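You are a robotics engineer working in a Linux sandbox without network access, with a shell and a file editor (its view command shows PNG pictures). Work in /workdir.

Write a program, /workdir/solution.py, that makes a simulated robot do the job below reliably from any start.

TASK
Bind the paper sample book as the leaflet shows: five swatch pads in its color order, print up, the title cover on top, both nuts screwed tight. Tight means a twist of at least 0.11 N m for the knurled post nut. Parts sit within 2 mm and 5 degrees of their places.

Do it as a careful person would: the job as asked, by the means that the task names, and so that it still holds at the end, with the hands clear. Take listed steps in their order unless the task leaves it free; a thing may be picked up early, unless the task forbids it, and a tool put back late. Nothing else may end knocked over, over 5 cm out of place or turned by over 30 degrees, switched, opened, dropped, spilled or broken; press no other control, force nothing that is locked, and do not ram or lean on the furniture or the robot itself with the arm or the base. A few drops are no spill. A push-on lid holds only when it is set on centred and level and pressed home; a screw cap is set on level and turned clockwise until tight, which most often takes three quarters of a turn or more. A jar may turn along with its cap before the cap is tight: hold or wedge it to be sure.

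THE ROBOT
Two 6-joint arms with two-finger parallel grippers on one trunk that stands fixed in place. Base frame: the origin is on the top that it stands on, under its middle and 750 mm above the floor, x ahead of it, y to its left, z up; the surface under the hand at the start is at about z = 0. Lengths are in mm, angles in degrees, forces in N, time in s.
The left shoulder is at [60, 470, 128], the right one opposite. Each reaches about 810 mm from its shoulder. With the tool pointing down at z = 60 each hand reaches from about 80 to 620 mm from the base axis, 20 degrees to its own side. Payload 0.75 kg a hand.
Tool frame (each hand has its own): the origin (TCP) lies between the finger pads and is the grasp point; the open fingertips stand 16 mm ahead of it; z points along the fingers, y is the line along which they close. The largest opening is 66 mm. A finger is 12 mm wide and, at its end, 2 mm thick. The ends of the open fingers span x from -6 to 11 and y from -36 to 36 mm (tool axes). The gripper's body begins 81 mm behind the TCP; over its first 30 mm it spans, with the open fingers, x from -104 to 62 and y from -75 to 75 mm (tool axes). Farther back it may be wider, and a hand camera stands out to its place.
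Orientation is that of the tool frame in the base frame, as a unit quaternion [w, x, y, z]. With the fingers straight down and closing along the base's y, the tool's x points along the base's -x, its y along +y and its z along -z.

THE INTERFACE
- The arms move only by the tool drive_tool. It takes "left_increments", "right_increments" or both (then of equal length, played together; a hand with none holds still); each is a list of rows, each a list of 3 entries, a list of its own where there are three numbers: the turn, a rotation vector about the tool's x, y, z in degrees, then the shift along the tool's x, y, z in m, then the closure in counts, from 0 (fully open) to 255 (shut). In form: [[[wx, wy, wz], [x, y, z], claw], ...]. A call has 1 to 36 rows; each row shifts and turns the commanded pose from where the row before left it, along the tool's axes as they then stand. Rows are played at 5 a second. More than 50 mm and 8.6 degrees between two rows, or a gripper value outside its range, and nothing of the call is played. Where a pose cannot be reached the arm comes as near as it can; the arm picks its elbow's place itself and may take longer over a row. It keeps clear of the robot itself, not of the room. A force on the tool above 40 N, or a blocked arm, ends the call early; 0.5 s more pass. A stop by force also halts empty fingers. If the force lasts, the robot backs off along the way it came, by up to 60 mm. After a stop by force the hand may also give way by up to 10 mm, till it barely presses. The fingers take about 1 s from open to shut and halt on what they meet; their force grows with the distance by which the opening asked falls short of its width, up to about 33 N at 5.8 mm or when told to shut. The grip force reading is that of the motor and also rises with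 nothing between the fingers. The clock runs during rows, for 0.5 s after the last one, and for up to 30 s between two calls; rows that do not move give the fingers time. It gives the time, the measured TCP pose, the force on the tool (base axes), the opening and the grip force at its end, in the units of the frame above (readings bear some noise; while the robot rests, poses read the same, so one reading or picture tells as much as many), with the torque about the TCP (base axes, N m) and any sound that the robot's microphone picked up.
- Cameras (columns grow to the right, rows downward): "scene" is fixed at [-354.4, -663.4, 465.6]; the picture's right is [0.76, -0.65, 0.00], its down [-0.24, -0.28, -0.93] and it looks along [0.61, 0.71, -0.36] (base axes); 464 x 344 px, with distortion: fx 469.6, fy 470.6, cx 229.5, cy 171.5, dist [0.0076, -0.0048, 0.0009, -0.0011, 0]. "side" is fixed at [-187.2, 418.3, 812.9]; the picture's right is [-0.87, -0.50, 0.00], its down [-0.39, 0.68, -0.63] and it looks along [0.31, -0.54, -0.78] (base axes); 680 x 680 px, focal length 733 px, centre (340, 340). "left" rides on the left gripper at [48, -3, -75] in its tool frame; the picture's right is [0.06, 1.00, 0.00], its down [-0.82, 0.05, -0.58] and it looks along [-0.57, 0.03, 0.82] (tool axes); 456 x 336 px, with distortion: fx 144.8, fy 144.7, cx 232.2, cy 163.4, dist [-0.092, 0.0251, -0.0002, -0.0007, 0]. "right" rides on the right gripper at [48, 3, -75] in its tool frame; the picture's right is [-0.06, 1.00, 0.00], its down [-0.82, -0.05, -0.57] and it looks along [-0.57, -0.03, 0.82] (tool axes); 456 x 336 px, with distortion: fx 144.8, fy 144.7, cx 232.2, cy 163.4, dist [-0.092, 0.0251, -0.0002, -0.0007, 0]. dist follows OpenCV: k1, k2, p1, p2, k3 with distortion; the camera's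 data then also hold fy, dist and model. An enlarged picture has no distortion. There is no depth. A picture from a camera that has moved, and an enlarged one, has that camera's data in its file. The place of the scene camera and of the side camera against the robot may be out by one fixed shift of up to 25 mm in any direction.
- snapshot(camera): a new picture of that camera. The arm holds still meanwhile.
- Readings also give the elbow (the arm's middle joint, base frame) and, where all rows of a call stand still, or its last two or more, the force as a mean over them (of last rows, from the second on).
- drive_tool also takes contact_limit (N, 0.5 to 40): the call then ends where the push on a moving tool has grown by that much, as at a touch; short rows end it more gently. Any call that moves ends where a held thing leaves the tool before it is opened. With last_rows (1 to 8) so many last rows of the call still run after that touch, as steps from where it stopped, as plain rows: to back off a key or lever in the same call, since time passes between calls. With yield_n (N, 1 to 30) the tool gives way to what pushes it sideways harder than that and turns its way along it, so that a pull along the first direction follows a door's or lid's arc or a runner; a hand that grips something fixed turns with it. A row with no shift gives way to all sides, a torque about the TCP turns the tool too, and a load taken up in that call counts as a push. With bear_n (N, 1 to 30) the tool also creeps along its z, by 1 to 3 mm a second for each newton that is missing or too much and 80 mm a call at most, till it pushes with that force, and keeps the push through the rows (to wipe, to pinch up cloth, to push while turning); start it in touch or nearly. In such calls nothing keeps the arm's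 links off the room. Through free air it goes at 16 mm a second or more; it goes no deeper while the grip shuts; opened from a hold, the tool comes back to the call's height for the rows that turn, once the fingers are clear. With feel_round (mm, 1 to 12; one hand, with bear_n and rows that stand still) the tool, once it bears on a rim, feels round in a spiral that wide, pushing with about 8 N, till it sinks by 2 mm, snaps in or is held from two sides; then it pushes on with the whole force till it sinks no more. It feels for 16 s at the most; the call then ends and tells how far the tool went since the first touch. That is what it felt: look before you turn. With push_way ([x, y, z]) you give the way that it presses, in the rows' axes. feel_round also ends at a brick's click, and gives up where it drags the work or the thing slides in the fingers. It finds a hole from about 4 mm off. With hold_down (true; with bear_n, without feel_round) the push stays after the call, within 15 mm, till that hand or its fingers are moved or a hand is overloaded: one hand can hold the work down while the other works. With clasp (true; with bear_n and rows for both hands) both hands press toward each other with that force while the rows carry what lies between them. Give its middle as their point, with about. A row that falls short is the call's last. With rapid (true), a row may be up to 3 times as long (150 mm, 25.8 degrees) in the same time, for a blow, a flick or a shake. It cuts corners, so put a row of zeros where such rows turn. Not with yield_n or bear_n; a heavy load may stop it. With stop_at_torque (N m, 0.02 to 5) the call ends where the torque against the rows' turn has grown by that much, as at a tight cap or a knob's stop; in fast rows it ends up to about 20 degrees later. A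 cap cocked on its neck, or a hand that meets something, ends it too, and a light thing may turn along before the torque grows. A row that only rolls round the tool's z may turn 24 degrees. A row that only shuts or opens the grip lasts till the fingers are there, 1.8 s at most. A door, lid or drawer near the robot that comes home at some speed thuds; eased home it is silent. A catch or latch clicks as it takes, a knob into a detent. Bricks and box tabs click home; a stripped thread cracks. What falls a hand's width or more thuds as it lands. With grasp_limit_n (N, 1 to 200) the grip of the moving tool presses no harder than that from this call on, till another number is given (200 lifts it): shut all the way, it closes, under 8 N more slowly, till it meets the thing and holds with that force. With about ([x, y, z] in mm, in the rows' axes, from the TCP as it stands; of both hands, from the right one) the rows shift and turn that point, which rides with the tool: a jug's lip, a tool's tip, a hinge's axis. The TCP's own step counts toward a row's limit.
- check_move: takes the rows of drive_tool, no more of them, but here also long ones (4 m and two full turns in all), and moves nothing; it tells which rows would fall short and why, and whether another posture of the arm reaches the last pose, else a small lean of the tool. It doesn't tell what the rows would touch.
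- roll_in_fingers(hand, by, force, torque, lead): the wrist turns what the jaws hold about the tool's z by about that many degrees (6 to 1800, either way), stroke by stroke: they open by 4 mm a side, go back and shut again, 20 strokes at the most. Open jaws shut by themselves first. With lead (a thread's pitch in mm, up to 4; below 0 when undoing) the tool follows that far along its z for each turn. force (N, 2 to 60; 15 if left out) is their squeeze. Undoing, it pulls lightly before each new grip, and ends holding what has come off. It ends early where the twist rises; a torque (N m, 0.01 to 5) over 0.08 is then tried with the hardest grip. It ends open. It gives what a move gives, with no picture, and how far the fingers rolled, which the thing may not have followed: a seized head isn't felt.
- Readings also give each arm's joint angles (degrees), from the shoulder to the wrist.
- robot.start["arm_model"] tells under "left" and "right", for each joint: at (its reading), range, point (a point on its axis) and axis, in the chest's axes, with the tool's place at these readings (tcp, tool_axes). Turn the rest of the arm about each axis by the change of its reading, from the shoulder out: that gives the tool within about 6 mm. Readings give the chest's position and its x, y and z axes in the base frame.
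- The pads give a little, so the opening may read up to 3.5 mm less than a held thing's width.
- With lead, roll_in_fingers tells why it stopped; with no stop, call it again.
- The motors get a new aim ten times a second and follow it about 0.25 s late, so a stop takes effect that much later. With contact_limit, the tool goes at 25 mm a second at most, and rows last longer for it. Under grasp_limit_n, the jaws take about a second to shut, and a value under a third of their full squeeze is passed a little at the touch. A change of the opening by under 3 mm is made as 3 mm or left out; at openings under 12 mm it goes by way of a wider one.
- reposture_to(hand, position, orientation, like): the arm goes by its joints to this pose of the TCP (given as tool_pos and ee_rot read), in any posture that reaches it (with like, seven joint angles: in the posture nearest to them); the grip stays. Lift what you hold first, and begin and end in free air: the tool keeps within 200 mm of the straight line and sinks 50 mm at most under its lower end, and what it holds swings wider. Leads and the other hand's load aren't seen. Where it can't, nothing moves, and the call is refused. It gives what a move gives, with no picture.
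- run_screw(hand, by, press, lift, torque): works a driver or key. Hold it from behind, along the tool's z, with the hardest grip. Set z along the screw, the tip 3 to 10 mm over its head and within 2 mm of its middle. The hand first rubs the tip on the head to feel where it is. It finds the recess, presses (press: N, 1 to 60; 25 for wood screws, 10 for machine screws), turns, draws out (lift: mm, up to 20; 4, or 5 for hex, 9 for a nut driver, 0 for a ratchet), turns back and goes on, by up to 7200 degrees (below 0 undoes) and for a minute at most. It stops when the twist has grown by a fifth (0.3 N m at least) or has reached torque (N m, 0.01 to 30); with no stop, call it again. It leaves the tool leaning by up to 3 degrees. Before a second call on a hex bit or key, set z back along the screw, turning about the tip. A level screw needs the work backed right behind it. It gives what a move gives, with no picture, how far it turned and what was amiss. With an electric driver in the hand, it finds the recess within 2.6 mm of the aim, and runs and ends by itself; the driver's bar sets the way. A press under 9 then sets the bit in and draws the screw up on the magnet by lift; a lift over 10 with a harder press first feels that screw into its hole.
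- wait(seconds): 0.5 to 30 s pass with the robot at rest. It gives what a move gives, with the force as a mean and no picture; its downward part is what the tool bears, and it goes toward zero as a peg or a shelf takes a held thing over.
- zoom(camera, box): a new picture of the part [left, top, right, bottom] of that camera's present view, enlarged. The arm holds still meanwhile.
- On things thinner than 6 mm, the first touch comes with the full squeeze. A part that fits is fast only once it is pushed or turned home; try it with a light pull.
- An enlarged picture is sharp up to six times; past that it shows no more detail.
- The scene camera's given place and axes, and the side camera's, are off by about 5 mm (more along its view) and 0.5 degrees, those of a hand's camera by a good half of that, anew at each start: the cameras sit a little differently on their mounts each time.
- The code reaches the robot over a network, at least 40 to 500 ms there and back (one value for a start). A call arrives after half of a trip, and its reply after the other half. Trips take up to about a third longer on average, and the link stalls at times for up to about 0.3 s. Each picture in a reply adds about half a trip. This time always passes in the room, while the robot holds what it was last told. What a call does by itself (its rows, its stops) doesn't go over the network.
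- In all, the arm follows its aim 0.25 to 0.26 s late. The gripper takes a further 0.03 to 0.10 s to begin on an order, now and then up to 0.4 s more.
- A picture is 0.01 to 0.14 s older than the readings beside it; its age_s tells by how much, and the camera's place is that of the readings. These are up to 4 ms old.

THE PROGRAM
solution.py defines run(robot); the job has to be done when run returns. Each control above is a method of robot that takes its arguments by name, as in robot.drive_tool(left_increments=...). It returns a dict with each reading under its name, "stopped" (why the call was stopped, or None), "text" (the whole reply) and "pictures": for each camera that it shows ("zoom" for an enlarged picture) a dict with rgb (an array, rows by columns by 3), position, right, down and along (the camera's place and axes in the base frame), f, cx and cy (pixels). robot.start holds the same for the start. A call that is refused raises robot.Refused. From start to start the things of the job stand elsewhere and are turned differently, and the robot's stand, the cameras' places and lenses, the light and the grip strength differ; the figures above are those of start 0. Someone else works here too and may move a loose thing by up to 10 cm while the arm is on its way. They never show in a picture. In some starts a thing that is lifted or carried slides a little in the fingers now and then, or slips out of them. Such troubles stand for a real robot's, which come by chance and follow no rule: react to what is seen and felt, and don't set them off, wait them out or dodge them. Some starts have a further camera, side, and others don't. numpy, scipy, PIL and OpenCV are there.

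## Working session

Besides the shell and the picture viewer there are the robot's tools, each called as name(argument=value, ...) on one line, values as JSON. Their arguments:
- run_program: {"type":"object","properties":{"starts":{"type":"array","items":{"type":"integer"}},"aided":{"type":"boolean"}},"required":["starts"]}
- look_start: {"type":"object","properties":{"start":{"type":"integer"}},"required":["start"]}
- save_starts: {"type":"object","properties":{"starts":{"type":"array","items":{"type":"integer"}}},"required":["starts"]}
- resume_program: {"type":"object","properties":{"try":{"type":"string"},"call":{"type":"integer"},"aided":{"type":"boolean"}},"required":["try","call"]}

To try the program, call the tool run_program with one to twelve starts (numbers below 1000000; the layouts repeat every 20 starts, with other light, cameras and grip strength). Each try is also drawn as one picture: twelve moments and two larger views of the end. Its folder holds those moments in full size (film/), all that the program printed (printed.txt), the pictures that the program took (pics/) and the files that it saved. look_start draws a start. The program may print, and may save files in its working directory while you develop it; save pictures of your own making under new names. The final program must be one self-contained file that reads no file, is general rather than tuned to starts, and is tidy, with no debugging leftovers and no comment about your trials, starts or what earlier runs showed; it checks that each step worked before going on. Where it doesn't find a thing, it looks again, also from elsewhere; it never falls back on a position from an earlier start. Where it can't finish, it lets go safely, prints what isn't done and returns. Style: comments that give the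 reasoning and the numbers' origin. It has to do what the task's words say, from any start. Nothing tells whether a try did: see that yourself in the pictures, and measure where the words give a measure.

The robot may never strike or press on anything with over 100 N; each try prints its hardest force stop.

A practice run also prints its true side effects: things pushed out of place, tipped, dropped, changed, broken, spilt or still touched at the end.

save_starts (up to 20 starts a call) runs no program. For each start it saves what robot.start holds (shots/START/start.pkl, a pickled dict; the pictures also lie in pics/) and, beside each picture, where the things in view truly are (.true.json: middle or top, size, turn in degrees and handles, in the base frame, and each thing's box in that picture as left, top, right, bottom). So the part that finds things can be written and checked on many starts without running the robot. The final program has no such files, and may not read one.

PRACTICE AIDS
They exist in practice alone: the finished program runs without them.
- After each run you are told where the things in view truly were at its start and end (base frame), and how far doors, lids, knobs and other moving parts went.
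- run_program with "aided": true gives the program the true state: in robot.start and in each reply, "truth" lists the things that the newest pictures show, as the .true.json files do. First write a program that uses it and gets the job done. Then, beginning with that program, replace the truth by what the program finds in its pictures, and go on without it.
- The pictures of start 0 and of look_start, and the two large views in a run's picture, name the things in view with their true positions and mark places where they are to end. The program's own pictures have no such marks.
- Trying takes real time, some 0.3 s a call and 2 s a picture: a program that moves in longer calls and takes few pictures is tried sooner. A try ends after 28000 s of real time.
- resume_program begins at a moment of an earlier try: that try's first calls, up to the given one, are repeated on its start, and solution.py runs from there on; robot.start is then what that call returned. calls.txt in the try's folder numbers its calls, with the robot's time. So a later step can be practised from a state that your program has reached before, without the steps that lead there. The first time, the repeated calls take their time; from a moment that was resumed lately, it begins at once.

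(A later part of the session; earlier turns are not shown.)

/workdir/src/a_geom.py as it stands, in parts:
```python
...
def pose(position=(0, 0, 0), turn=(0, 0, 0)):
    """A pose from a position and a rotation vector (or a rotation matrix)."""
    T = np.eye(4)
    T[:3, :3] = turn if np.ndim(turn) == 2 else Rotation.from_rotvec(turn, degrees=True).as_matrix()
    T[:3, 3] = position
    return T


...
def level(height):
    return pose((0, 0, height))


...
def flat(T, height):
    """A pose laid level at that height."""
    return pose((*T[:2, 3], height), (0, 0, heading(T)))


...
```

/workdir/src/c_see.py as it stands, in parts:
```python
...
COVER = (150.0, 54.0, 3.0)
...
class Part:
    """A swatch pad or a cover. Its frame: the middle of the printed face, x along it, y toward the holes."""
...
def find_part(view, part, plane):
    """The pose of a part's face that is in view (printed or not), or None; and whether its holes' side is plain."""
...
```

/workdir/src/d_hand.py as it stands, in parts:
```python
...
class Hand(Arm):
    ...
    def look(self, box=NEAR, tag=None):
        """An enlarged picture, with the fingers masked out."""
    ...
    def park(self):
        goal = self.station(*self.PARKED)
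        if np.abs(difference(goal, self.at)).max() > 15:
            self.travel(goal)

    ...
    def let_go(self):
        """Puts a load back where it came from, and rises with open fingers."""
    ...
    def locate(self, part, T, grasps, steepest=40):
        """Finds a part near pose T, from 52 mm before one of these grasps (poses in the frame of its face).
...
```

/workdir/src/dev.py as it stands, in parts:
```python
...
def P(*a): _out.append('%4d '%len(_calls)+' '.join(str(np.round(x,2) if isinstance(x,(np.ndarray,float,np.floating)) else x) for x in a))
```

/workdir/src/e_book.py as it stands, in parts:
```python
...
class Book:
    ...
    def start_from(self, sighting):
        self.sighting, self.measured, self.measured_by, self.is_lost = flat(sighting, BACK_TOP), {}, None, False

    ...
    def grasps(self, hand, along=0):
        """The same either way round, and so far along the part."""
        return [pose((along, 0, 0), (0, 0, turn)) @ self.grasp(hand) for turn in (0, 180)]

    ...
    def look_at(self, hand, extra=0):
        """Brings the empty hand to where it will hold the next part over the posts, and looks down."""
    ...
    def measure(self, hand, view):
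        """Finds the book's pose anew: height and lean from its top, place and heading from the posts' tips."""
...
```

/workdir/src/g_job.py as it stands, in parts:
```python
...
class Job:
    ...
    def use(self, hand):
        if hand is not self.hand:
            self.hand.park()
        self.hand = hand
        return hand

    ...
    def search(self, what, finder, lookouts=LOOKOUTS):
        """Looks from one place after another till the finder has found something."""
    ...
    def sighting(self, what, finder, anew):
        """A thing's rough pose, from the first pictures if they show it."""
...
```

View /workdir/v/t1.jpg

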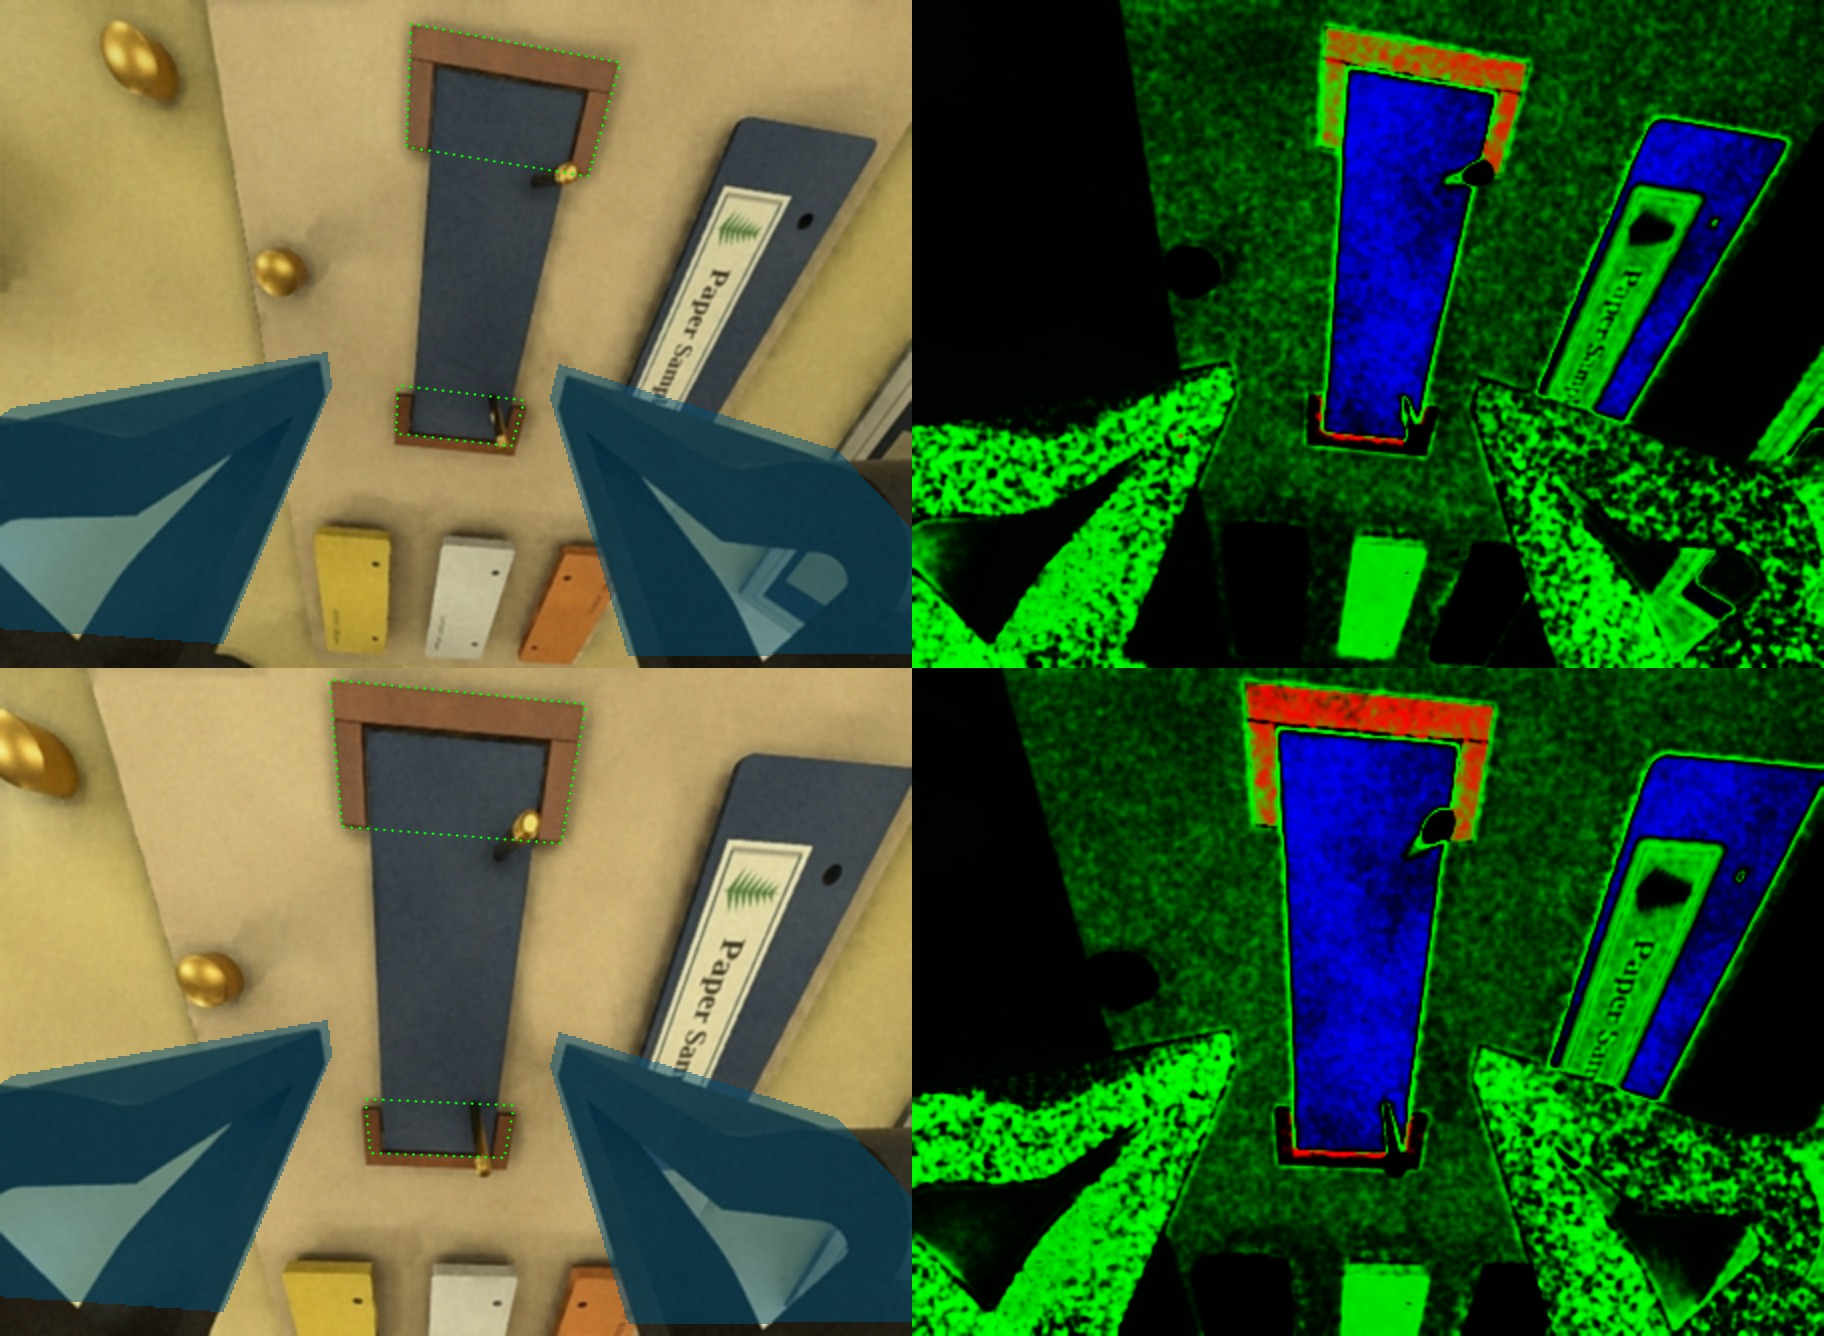

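```bash
cd /workdir; grep -n -E "TROUBLE|nest|post \[|book \[|  top" runs/042_start418/trace.txt | cut -c1-150; echo; awk '/post \[/{f=1} f' runs/042_start418/trace.txt | grep -v -E "hover|touch|track|nutfit" | cut -c1-150
```

```text
5:  27   top 0.72
8:  31   book [-0.36  0.1   0.44  0.    0.    0.17] [-1.4   0.25]
26:  80   top 0.74
29:  84   book [0.2  1.04 0.69 0.   0.   0.23] [-1.49  0.36]
50: 164   top 0.96
53: 168   book [-0.14  0.33 -0.42  0.    0.   -0.35] [-1.21  0.67]
57: 184   top 0.96
60: 188   book [-0.09 -0.29 -0.4   0.    0.   -0.56] [-2.33 -0.37]
65: 218 TROUBLE the right arm was stopped: stopped in row 9 (right hand): the held thing left the tool; the commanded pose is now the measured one
81: 259   nest [ 0.88  0.09 -0.34  0.47  0.03  2.36] 1.83
82: 263   top 0.96
85: 267   book [-0.02 -0.78 -0.36  0.    0.   -0.22] [-2.6  -0.39]
108: 355   top 0.97
111: 359   book [-1.38 -0.65 -1.15  0.    0.    0.35] [-2.79  0.04]
130: 406   top 0.99
133: 410   book [-0.07 -0.55 -0.28  0.    0.    0.03] [-2.37 -0.26]
137: 423   top 0.91
140: 427   book [ 0.25 -0.16 -0.2   0.    0.    0.24] [-0.99  0.37]
155: 471   top 0.99
158: 475   book [-0.5  -0.04  0.02  0.    0.   -0.21] [-1.14  0.43]
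162: 495   top 1.0
165: 499   book [-1.01 -0.24 -0.15  0.    0.   -0.27] [-2.38 -0.09]
179: 543   top 1.0
182: 547   book [0.45 0.23 0.48 0.   0.   0.  ] [-2.11 -0.06]
183: 552 post [-48.  16.   0.] 782.2
184: 557   top 0.93
276: 892 post [48. 16.  0.] 1381.2
277: 897   top 0.89
355:1152   nest [  0.59 -38.3    1.21   1.4  -38.28  -0.81] 1.55
361:1171   nest [-1.08 34.52 -0.13 -0.48 34.54  0.13] 0.24
367:1190   nest [-1.54 -0.01  0.71 -0.    0.03  3.07] 1.46

 552 post [-48.  16.   0.] 782.2
 557   top 0.93
 561     tip 0.69 [ 4 28]
 567   spot [ 75.72 -67.27  13.  ] 1
 569     bore 0 1.04
 569   nut [ 78.04 -67.01   7.04] [-0. -0.  1.] left
 579   near [ 1.49  0.07 -0.17]
 582   grip 17.1 23.4
 587     heldnut [-0.07  0.38 10.22] 0.99 17.1
 594     tip 0.74 [-2  0]
 604     heldnut [-0.08  0.36  9.96] 0.5 17.1
 604   on post 3.71 [ 0.57 -0.04 -3.71] [  4.6 -10.1   1.3]
 611   nut at [234.5    6.8   68.77] depth 3.69 in tool [2.99 0.87 9.58]
 625   nut at [234.67   6.82  68.45] depth 4.01 in tool [3.79 0.88 9.57]
 631   centred [ 0.6  -1.78  1.3 ] [ 0.89 -1.66  2.14]
 633   roll -179.59 M 0.02 15.9 24.2 
 639   nut at [235.47   5.3   68.22] depth 4.24 in tool [ 0.79 -0.44  9.58]
 645   centred [-0.77  1.31  1.07] [-0.51 -0.21  0.54]
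 647   roll -179.92 M 0.08 15.9 23.3 
 653   nut at [235.58   5.16  67.77] depth 4.69 in tool [0.13 0.37 8.64]
 659   centred [-1.81  1.17 -0.32] [-0.02 -1.16  2.83]
 661   roll -179.3 M 0.06 16.2 24.3 
 667   nut at [235.83   4.65  67.37] depth 5.09 in tool [ 2.27 -0.39 10.63]
 669   roll -179.29 M 0.07 15.9 23.6 
 675   nut at [236.05   4.82  67.14] depth 5.32 in tool [1.55 0.3  9.57]
 677   roll -179.52 M 0.05 15.9 24.3 
 683   nut at [236.09   4.64  66.6 ] depth 5.85 in tool [1.19 0.26 7.2 ]
 691   centred [-0.92  0.51 -2.95] [ 0.6  -0.11 -0.15]
 693   roll -179.72 M 0.07 15.9 24.7 
 699   nut at [236.25   4.16  66.13] depth 6.33 in tool [0.49 0.14 9.98]
 710   centred [-1.38  1.09 -0.62] [-0.63 -0.71 -2.16]
 712   roll -179.46 M 0.05 15.9 24.3 
 718   nut at [236.74   3.38  65.73] depth 6.73 in tool [2.53 0.79 8.87]
 720   roll -179.43 M 0.07 15.9 24.1 
 726   nut at [236.52   3.23  65.46] depth 7.0 in tool [2.62 0.88 8.65]
 734   centred [-0.3  -0.93 -2.65] [-0.83  0.65 -0.04]
 736   roll -179.39 M 0.01 16.8 24.3 
 742   nut at [236.5    3.2   65.08] depth 7.38 in tool [ 2.03  0.44 11.55]
 744   roll -179.63 M 0.06 15.9 24.2 
 750   nut at [236.57   3.3   64.64] depth 7.82 in tool [ 0.99  0.7  10.29]
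 752   roll -179.23 M 0.09 15.9 24.1 
 758   nut at [236.89   3.11  64.18] depth 8.28 in tool [1.5  2.69 9.56]
 766   centred [-2.34 -1.48 -3.04] [-0.7  -0.68  1.85]
 768   roll -61.19 M -0.14 16.8 23.9 stopped in row 14 (left hand): the torque grew by the amount asked; th
 774   nut at [236.71   3.06  63.97] depth 8.49 in tool [ 3.3   2.92 14.82]
 784   centred [-1.15 -2.9   2.04] [ 0.21 -0.57  0.14]
 800   twists [-0.    0.05  0.02  0.08  0.11  0.1   0.13  0.11  0.1   0.13  0.08  0.1   0.12  0.07  0.01] 0.08 0.03 16.8
 806   nut at [236.81   3.04  63.96] depth 8.5 in tool [ 3.53  1.43 11.87]
 818   centred [-0.55 -1.87 -0.94] [ 0.33 -1.2   2.14]
 834   twists [0.09 0.12 0.1  0.08 0.12 0.18 0.07 0.1  0.07 0.01 0.1  0.07 0.09 0.09 0.07] 0.1 0.03 16.8
 840   nut at [236.99   3.3   64.48] depth 7.98 in tool [ 6.05  1.07 13.47]
 847   centred [-0.11 -3.98  1.23] [ 0.68 -1.29  1.12]
 863   twists [0.12 0.11 0.05 0.09 0.03 0.06 0.07 0.08 0.09 0.06 0.16 0.12 0.16 0.14 0.12] 0.11 0.03 17.1
 869   nut at [236.63   3.07  64.12] depth 8.34 in tool [ 4.73  5.4  13.95]
 877   centred [-2.38 -5.44  1.41] [-0.88 -0.76 -2.46]
 885   twists [-0.01 -0.   -0.03  0.03  0.17  0.18  0.21] 0.14 0.03 15.9
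 892 post [48. 16.  0.] 1381.2
 897   top 0.89
 901     tip 0.76 [-1  3]
 906   spot [ 146.93 -157.02   13.  ] 1
 908     bore 0.13 1.01
 908   nut [ 143.71 -157.28   24.85] [ 0. -0.  1.] right
 918   near [ 0.79 -0.14 -0.18]
 922   grip 17.1 23.7
 927     heldnut [ 1.76 -0.11 11.13] 0.96 17.1
 932     tip 0.7 [ 1 -2]
 941     heldnut [ 2.12 -0.13  9.98] 1.14 17.1
 941   on post 3.41 [-0.56  0.37 -3.41] [ 0.  -1.9  3.2]
 948   nut at [242.91 -91.36  74.77] depth 3.35 in tool [ 0.58 -0.12  9.73]
 955   centred [ 1.12 -1.15  2.07] [ 0.76  0.19 -0.72]
 969   nut at [243.14 -91.15  74.8 ] depth 3.33 in tool [ 0.99 -0.03  6.9 ]
 971   roll 179.51 M 0.06 15.9 24.4 
 977   nut at [243.09 -90.8   74.27] depth 3.85 in tool [ 2.08 -0.11  6.72]
 979   roll 179.44 M 0.02 15.9 23.4 
 985   nut at [243.39 -90.04  74.14] depth 3.98 in tool [ 1.22 -0.22  6.65]
 987   roll 179.28 M 0.05 15.9 23.9 
 993   nut at [243.68 -89.6   73.5 ] depth 4.62 in tool [ 1.91 -0.61  6.55]
 995   roll 179.66 M -0.02 15.9 23.9 
1001   nut at [243.86 -89.38  73.28] depth 4.85 in tool [1.32 0.62 6.3 ]
1008   centred [ 0.9  -0.07 -2.88] [-0.72 -0.71 -0.72]
1010   roll 179.35 M 0.05 15.9 24.0 
1016   nut at [243.77 -89.34  72.59] depth 5.53 in tool [ 0.41 -0.14  7.81]
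1026   centred [ 1.21 -1.34 -2.02] [-0.52 -0.45 -1.44]
1028   roll 179.62 M 0.0 15.9 23.5 
1034   nut at [243.58 -89.27  72.29] depth 5.83 in tool [0.78 0.57 8.01]
1036   roll 179.44 M 0.04 15.9 23.7 
1042   nut at [244.72 -89.28  71.99] depth 6.13 in tool [ 1.24 -0.13  7.59]
1049   centred [ 0.5  -0.77 -2.85] [-0.18 -0.32  0.38]
1051   roll 179.91 M 0.01 16.8 24.0 
1057   nut at [244.54 -89.32  71.57] depth 6.55 in tool [ 0.58 -2.03  9.  ]
1065   centred [-0.13 -2.65 -1.8 ] [-0.61 -0.81 -0.62]
1067   roll 179.27 M 0.1 16.8 24.0 
1073   nut at [244.26 -89.09  70.96] depth 7.16 in tool [-0.06 -0.28 10.03]
1080   centred [ 1.5  -1.75 -1.4 ] [-0.84 -0.38  0.37]
1082   roll 179.67 M 0.08 16.8 23.9 
1088   nut at [243.75 -89.03  70.69] depth 7.44 in tool [ 0.91 -0.64 11.22]
1090   roll 179.24 M 0.05 16.8 24.1 
1096   nut at [243.64 -89.45  70.4 ] depth 7.73 in tool [ 2.34 -0.53 10.9 ]
1098   roll 115.49 M -0.12 16.8 24.1 stopped in row 24 (right hand): the torque grew by the amount asked; t
1104   nut at [243.18 -89.9   70.14] depth 7.99 in tool [ 0.76  1.3  10.28]
1112   centred [ 1.94 -0.02 -2.01] [-0.25 -1.48  1.19]
1128   twists [0.07 0.06 0.11 0.09 0.1  0.08 0.1  0.12 0.14 0.19 0.15 0.14 0.12 0.12 0.06] 0.12 0.01 17.1
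1134   nut at [242.8  -90.54  70.01] depth 8.12 in tool [ 1.95  0.49 11.42]
1141   twists [0.09 0.1  0.08 0.17 0.18 0.19] 0.14 0.01 17.1
1152   nest [  0.59 -38.3    1.21   1.4  -38.28  -0.81] 1.55
1157   seize 0.7 [ 0.35  0.04 -1.3   1.27  0.87  0.18]
1159     in [  0.33  -0.06 -17.63] [-0.1  1.4  3.4]
1160     in [-0.42 -1.16 -9.26] [0.1 0.5 3.5]
1161     in [0.79 0.88 0.71] [2.1 1.3 3.9]
1162   grip 49.5 24.1
1171   nest [-1.08 34.52 -0.13 -0.48 34.54  0.13] 0.24
1176   seize 0.82 [-0.54  1.06 -0.18 -0.1  -0.18  0.18]
1178     in [ -0.21  -0.47 -17.32] [2.1 1.  3.1]
1179     in [  0.19  -0.25 -10.42] [1.  1.4 3.3]
1180     in [-0.51  0.01 -0.22] [0.3 0.6 2.7]
1181   grip 49.2 24.1
1190   nest [-1.54 -0.01  0.71 -0.    0.03  3.07] 1.46
```

```bash
cd /workdir; for s in 452 414 473; do echo == $s; awk '/title cover [0-9]/{f=1} /post \[/{f=0} f' runs/042_start$s/trace.txt | grep -v -E "hover|touch" | cut -c1-130; done; echo == 409;  awk '/yellow pad [0-9]/{f=1} /orange pad [0-9]/{f=0} f' runs/042_start409/trace.txt | grep -v -E "touch|step" | cut -c1-130; echo == 446; head -24 runs/042_start446/trace.txt | cut -c1-130; grep -h " top " runs/042*/trace.txt | awk '$1<100{printf "%s:%s ",$1,$3}'
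```

```text
== 452
 420 title cover 596.1
 456 TROUBLE the title cover is nowhere to be seen
 491 TROUBLE the title cover is nowhere to be seen
 526 TROUBLE the title cover is nowhere to be seen
 561 TROUBLE the title cover is nowhere to be seen
 596 TROUBLE the title cover is nowhere to be seen
 631 TROUBLE the title cover is nowhere to be seen
 635   sighted [368.08   6.63  65.2 ] -90.72
 639   part [ 18.27   5.36 -45.33  -0.     0.     0.04] True True 0.0
 644   part [ 1.19  1.45  0.62  0.   -0.    0.1 ] True True 0.0
 649   nest [-0.41 -1.08 -0.5  -0.18 -1.09  0.04] 0.51
 653   top 1.0
 655     tip 0.7 [ 0 -3]
 657     tip 0.74 [-3 -5]
 657   book [-0.4  -0.21 -0.26  0.    0.    0.21] [ 1.31 -0.06]
 663   part [-0.24  0.07 -0.05 -0.    0.    0.06] True True 0.0
 671   still 1.0 [ 0.61  0.54 -0.1  -0.06  0.02  0.14]
 673   grip 53.0 22.6
 679     held 0.96 [ 0.86  0.34 -1.29  0.33 -0.11  0.16] 53.0
 686     held 0.97 [-0.02 -0.01 -0.02 -0.06 -0.01 -0.  ] 53.0
 688   through 0.33 [0.24 0.36 0.  ]
 693     held 0.9 [ 0.01  0.01 -0.01  0.04  0.02 -0.  ] 53.0
 693   sunk [9.87 8.85] [-0.86 -0.24 -9.23 -0.48  0.6   0.02]
 694     step 1.44 [ 0.22 -0.01  0.14 -0.52 -0.18  0.21] [-0.6  0.1  0.1]
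 697     held 0.9 [-0.05 -0.01 -0.07  0.02  0.14  0.  ] 53.0
 702   seat 0.96 [ 0.15 -0.24  0.18  0.15 -0.36 -0.9 ] [-0.64  0.96  0.07]
 702   top 0.96
 704     tip 0.75 [0 2]
 706     tip 0.82 [4 8]
 706   book [ 0.67  0.4  -0.34  0.    0.   -0.34] [0.17 0.14]
== 414
 372 title cover 502.4
 372   sighted [387.63  16.81  23.  ] -88.85
 378   part [-2.21 -1.05 -1.44 -0.   -0.    1.02] True True 0.0
 382   part [ 0.05 -0.28  0.    0.    0.   -0.12] True True 0.0
 392   still 1.0 [ 0.33  0.43  0.19 -0.13  0.25  0.16]
 394   grip 53.0 22.5
 400     held 0.93 [ 1.32  0.32 -0.97  0.43 -0.3   0.01] 53.0
 407     held 0.94 [-0.07 -0.01  0.01 -0.08  0.   -0.  ] 53.0
 409   through 0.28 [0.25 0.18 0.  ]
 418     held 0.91 [ 0.03  0.07 -0.05  0.43  0.06  0.  ] 53.0
 418   sunk [7.05 6.42] [-0.61 -0.3  -6.5  -0.84  0.38  0.19]
 419     step 4.18 [-0.2   1.26  1.18 -0.35 -0.22 -0.09] [ 2.7 -6.2 -0.8]
 420     step 1.18 [ 0.3  -1.04 -0.22 -0.52 -0.06 -0.01] [-3.8  4.   4.7]
 423 TROUBLE the title cover is not in the fingers
 437   sighted [278.04   3.    65.2 ] -89.7
 442   part [-0.53  4.64 -9.15  0.    0.    1.57] True True 0.0
 446   seat 0.95 [ 1.37 -0.14 -0.73  1.37 -0.05 -0.68] [ 0.02  0.23 -0.05]
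 446   top 0.95
 448     tip 0.72 [3 0]
 450     tip 0.77 [ 1 -5]
 450   book [-0.34  0.16  0.41  0.    0.    0.27] [ 1.66 -0.53]
== 473
 400 title cover 588.9
 409   sighted [379.9  -22.96  23.  ] -84.92
 414   part [ 1.3  -3.71 -1.18  0.    0.   -0.1 ] True True 0.0
 420   top 0.93
 422     tip 0.7 [8 4]
 424     tip 0.62 [0 2]
 424   book [-0.57 -0.4   0.02  0.    0.   -0.53] [1.82 1.44]
 430   part [-0.2  -0.14 -0.11  0.   -0.   -0.07] True True 0.0
 437   still 1.0 [ 0.11 -0.64  0.28  0.13  0.12 -0.03]
 439   grip 52.9 27.0
 445 TROUBLE the title cover is not in the fingers
 463   sighted [380.73 -22.83  65.2 ] -84.61
 467   part [  1.87  -2.88 -43.62   0.     0.    -0.07] True True 0.0
 471   part [ 0.04 -0.47  0.43  0.    0.    0.03] True True 0.0
 476   nest [ 2.25 -1.22  0.6   1.38 -1.3   2.08] 1.6
 480   top 0.93
 482     tip 0.7 [7 4]
 484     tip 0.61 [-1  4]
 484   book [-0.59 -0.31  0.49  0.    0.   -0.59] [1.78 1.38]
 490   part [ 0.19  0.07 -0.28  0.    0.    0.02] True True 0.0
 497   still 1.0 [-0.11 -0.73  0.41  0.02 -0.01 -0.1 ]
 499   grip 52.9 27.3
 505     held 0.91 [ 0.85 -0.58 -2.36  0.52 -0.08 -0.09] 52.9
 511     held 0.98 [-0.08  0.03  0.01  0.19  0.    0.01] 52.9
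 513   through 0.5 [ 0.05 -0.32  0.  ]
 525     held 0.95 [-0.08  0.03  0.    0.28  0.08  0.  ] 52.9
 525   sunk [5.87 6.81] [ 0.04 -0.41 -6.29 -0.19 -0.56 -0.08]
 526     step 4.38 [ 0.31  1.59  1.68  0.33 -0.07 -0.28] [ 1.8  5.  14.4]
 527     step 1.68 [ 0.51  1.79  1.58  0.58 -0.14  0.04] [-1.5 -2.1 14.4]
 530     held 0.9 [ 0.06 -0.05 -0.22 -0.26  0.13  0.01] 52.9
 535   seat 0.93 [-1.62  0.54  2.01 -1.62  0.49  2.37] [ 0.52 -3.74  0.03]
 539   part [-0.15 -0.37 -6.59 -0.   -0.    0.02] True True 0.0
 544   grip 52.9 27.0
 547     held 0.91 [-0.4  -0.49  0.04  3.26 -0.14  0.22] 52.9
 548     step 0.95 [ 0.72  1.77  1.15  0.69 -0.3   0.  ] [-3.4 -6.9 10. ]
 551     held 0.92 [-0.03  0.01 -0.02  0.14  0.23  0.01] 52.9
 556   seat 0.92 [-2.35  0.74  2.08 -2.35  0.52  2.52] [ 0.58 -3.8   0.12]
 560   part [-1.27 -0.71 -6.4  -0.   -0.   -0.2 ] True True 0.0
 569   grip 52.9 27.0
 572     held 0.89 [-1.29 -1.94 -1.66  2.81 -0.57  0.44] 52.9
 573     step 1.29 [ 0.46  2.34 -1.31  0.54 -0.12  0.14] [-4.1 -7.   3.6]
 578   seat 0.89 [-2.44  1.09 -0.73 -2.44  0.84 -0.21] [ 0.33 -0.17  0.15]
 578   top 0.89
 580     tip 0.75 [ 6 -3]
 582     tip 0.72 [4 0]
 582   book [ 0.23 -0.76  0.31  0.    0.   -0.04] [1.81 1.72]
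== 409
 184 yellow pad 227.0
 184   sighted [ 243.25 -228.85   28.  ] -88.34
 191   part [-10.4   10.53  -1.26  -0.    -0.    -0.02] True True 0.0
 200   top 0.95
 202     tip 0.75 [3 2]
 204     tip 0.6 [1 0]
 204   book [-0.22 -0.19 -0.19  0.    0.   -0.07] [ 3.79 -0.26]
 210   part [-0.33  0.28  0.66  0.    0.   -0.16] True True 0.0
 214     hover 2 0.78 -1.48
 217   still 1.0 [-1.06  0.25 -0.23  0.3  -0.13 -0.08]
 219   grip 49.0 21.7
 224     held 1.0 [-0.32 -0.14 -1.3   0.81 -0.24  0.12] 49.0
 228     hover 2 0.72 1.81
 231     held 1.0 [-0.   -0.04  0.02 -0.31  0.05  0.01] 49.0
 233   through 0.25 [ 0.05  0.25 -0.  ]
 238     hover 4 0.41 0.8
 242     held 0.97 [ 0.02  0.05 -0.03  0.42 -0.09  0.01] 49.0
 242   sunk [0.7  0.38] [-0.73  0.44 -0.62  0.27  0.19  0.04]
 246     held 1.0 [-0.   -0.01  0.02 -0.08  0.01 -0.  ] 49.0
 250     hover 2 0.46 -0.03
 253     held 0.98 [-0.01 -0.02 -0.01 -0.08  0.01  0.01] 49.0
 255   through 0.25 [-0.02 -0.08  0.  ]
 258     hover 2 0.28 -0.04
 262     held 1.0 [-0.01  0.05  0.01  0.4  -0.13  0.01] 49.0
 262   sunk [1.18 2.01] [ 0.74 -0.06 -1.6   0.02 -0.5   0.08]
 266     held 1.0 [ 0.01 -0.04 -0.01 -0.27  0.02 -0.  ] 49.0
 270     hover 2 0.76 0.94
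 273     held 0.98 [-0.   -0.04  0.02 -0.35  0.05 -0.01] 49.0
 275   through 0.2 [ 0.09 -0.09 -0.  ]
 280     hover 4 0.52 1.04
 284     held 0.97 [ 0.02  0.05 -0.01  0.44 -0.06  0.02] 49.0
 284   sunk [1.44 1.94] [-0.82  0.57 -1.8   0.4  -0.3  -0.35]
 285 TROUBLE the holes of the yellow pad missed the posts
 302   sighted [ 235.02 -217.55   65.2 ] -88.61
 306   part [ -1.88   0.34 -37.8   -0.    -0.    -0.36] True True 0.0
 310   part [ 0.29 -0.17 -0.08 -0.   -0.    0.08] True True 0.0
 315   nest [0.5  0.34 0.7  0.23 0.33 1.73] 0.67
 319   top 0.96
 321     tip 0.75 [4 5]
 323     tip 0.59 [2 1]
 323   book [-0.46 -0.27 -0.23  0.    0.   -0.03] [ 3.7  -0.31]
 329   part [-0.45 -0.25  0.01 -0.   -0.   -0.13] True True 0.0
 339     hover 8 0.32 -1.42
 342   still 1.0 [-0.74  0.14 -0.26  0.28 -0.05 -0.08]
 344   grip 49.0 22.2
 349     held 0.99 [-0.41 -0.19  1.29  0.36 -0.25 -0.02] 49.0
 352     hover 1 0.7 1.92
 355     held 0.99 [ 0.01 -0.04  0.   -0.38  0.07  0.  ] 49.0
 357   through 0.12 [ 0.11 -0.   -0.  ]
 359     hover 1 0.37 1.97
 363     held 0.98 [-0.01  0.07  0.    0.61 -0.03  0.02] 49.0
 363   sunk [5.64 6.12] [ 0.49 -0.15 -5.91  0.11 -0.29  0.15]
 371   seat 0.98 [ 0.31 -0.48  0.34  0.31 -0.07  0.11] [-0.14 -0.12 -0.25]
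 371   top 0.98
 373     tip 0.73 [-1  0]
 375     tip 0.54 [ 3 -1]
 375   book [ 0.11 -0.16 -0.18  0.    0.    0.36] [ 3.79 -0.43]
== 446
  12     ['purple', 'green', 'yellow', 'orange', 'red'] [0.02 0.04 0.03 0.02 0.03] [0.51 0.49 0.35 0.39 0.57]
  12 purple pad 18.0
  12   sighted [323.56 190.91  28.  ] -87.61
  18   part [-1.32 -1.68 -1.29  0.   -0.    0.2 ] True True 0.0
  28   top 0.74
  30     tip 0.69 [2 0]
  32     tip 0.76 [ 2 -7]
  32   book [-0.57  0.08  0.63  0.    0.    0.14] [0.98 0.03]
  38   part [-0.57 -0.3  -0.14 -0.    0.    0.21] True True 0.0
  41     hover 1 1.36 -1.35
  44   still 1.0 [ 0.24  0.79  0.09 -0.18  0.32  0.02]
  46   grip 49.0 21.4
  51     held 0.99 [ 0.87  0.21  1.15  0.38 -0.15 -0.07] 49.0
  56     hover 3 0.45 0.61
  59     held 1.0 [-0.01  0.01 -0.01  0.04 -0.04 -0.01] 49.0
  61   through 0.22 [ 0.34 -0.05  0.  ]
  63     hover 1 0.3 1.8
  67     held 0.97 [-0.   -0.05 -0.02 -0.4  -0.01  0.  ] 49.0
  67   sunk [1.76 0.89] [-0.34  0.21 -1.42  0.35  0.52  0.07]
  71     held 0.99 [-0.05  0.08  0.04  0.57  0.07  0.  ] 49.0
  75     hover 2 0.65 1.89
  78     held 0.97 [ 0.04 -0.05 -0.01 -0.3  -0.02  0.01] 49.0
  80   through 0.12 [-0.19  0.75 -0.  ]
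  93     hover 12 0.61 -0.93
27:0.73 27:0.74 85:0.75 27:0.72 80:0.74 28:0.73 83:0.74 28:0.74 79:0.74 28:0.7 76:0.72 38:0.74 28:0.58 28:0.74 27:0.7 96:0.72 38:0.71 94:0.69 34:0.71 88:0.73 
```

```bash
cd /workdir; cat mk.sh all.sh; cp -r src src_ctx8; cat > src/x14.py <<'E'


def run(robot):
    job = Job(robot)
    for hand in job.hands:
        hand.park()
    job.survey = [hand.look(tag='survey') for hand in job.hands]
    order, job.leaflet = job.search("the leaflet", read_leaflet, job.READING)
    cover = Part("title cover", "navy", COVER)
    seen = []
    try:
        job.search("x", lambda view: seen.append(find_part(view, cover, level(23))[0]), job.LOOKOUTS[1:])
    except Trouble:
        pass
    P('seen', [find_part(v, cover, level(23))[0] is not None for v in job.survey], [T is not None for T in seen])
    job.book.start_from(job.sighting("the back cover", job.book.find, False))
    seen = [T for T in seen if T is not None]
    T = flat(seen[0], 23) if seen else flat(job.book.sighting, 23) @ pose((0, 104, 0))
    for hand in job.hands:
        try:
            job.use(hand)
            job.book.measure(hand, job.book.look_at(hand))
            T, _ = hand.locate(cover, T, job.book.grasps(hand))
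        except Trouble as t:
            print(t)
    for hand in job.hands:
        hand.let_go()
E
./mk.sh src/e_book.py src/f_nut.py src/g_job.py src/x14.py
```

```text
#!/bin/bash
# usage: mk.sh tail...   -> solution.py (dev build)
cd /workdir; cat src/a_geom.py src/b_arm.py src/c_see.py src/d_hand.py "$@" src/dev.py > solution.py; python3 -m py_compile solution.py
#!/bin/bash
/workdir/mk.sh src/e_book.py src/f_nut.py src/g_job.py
```

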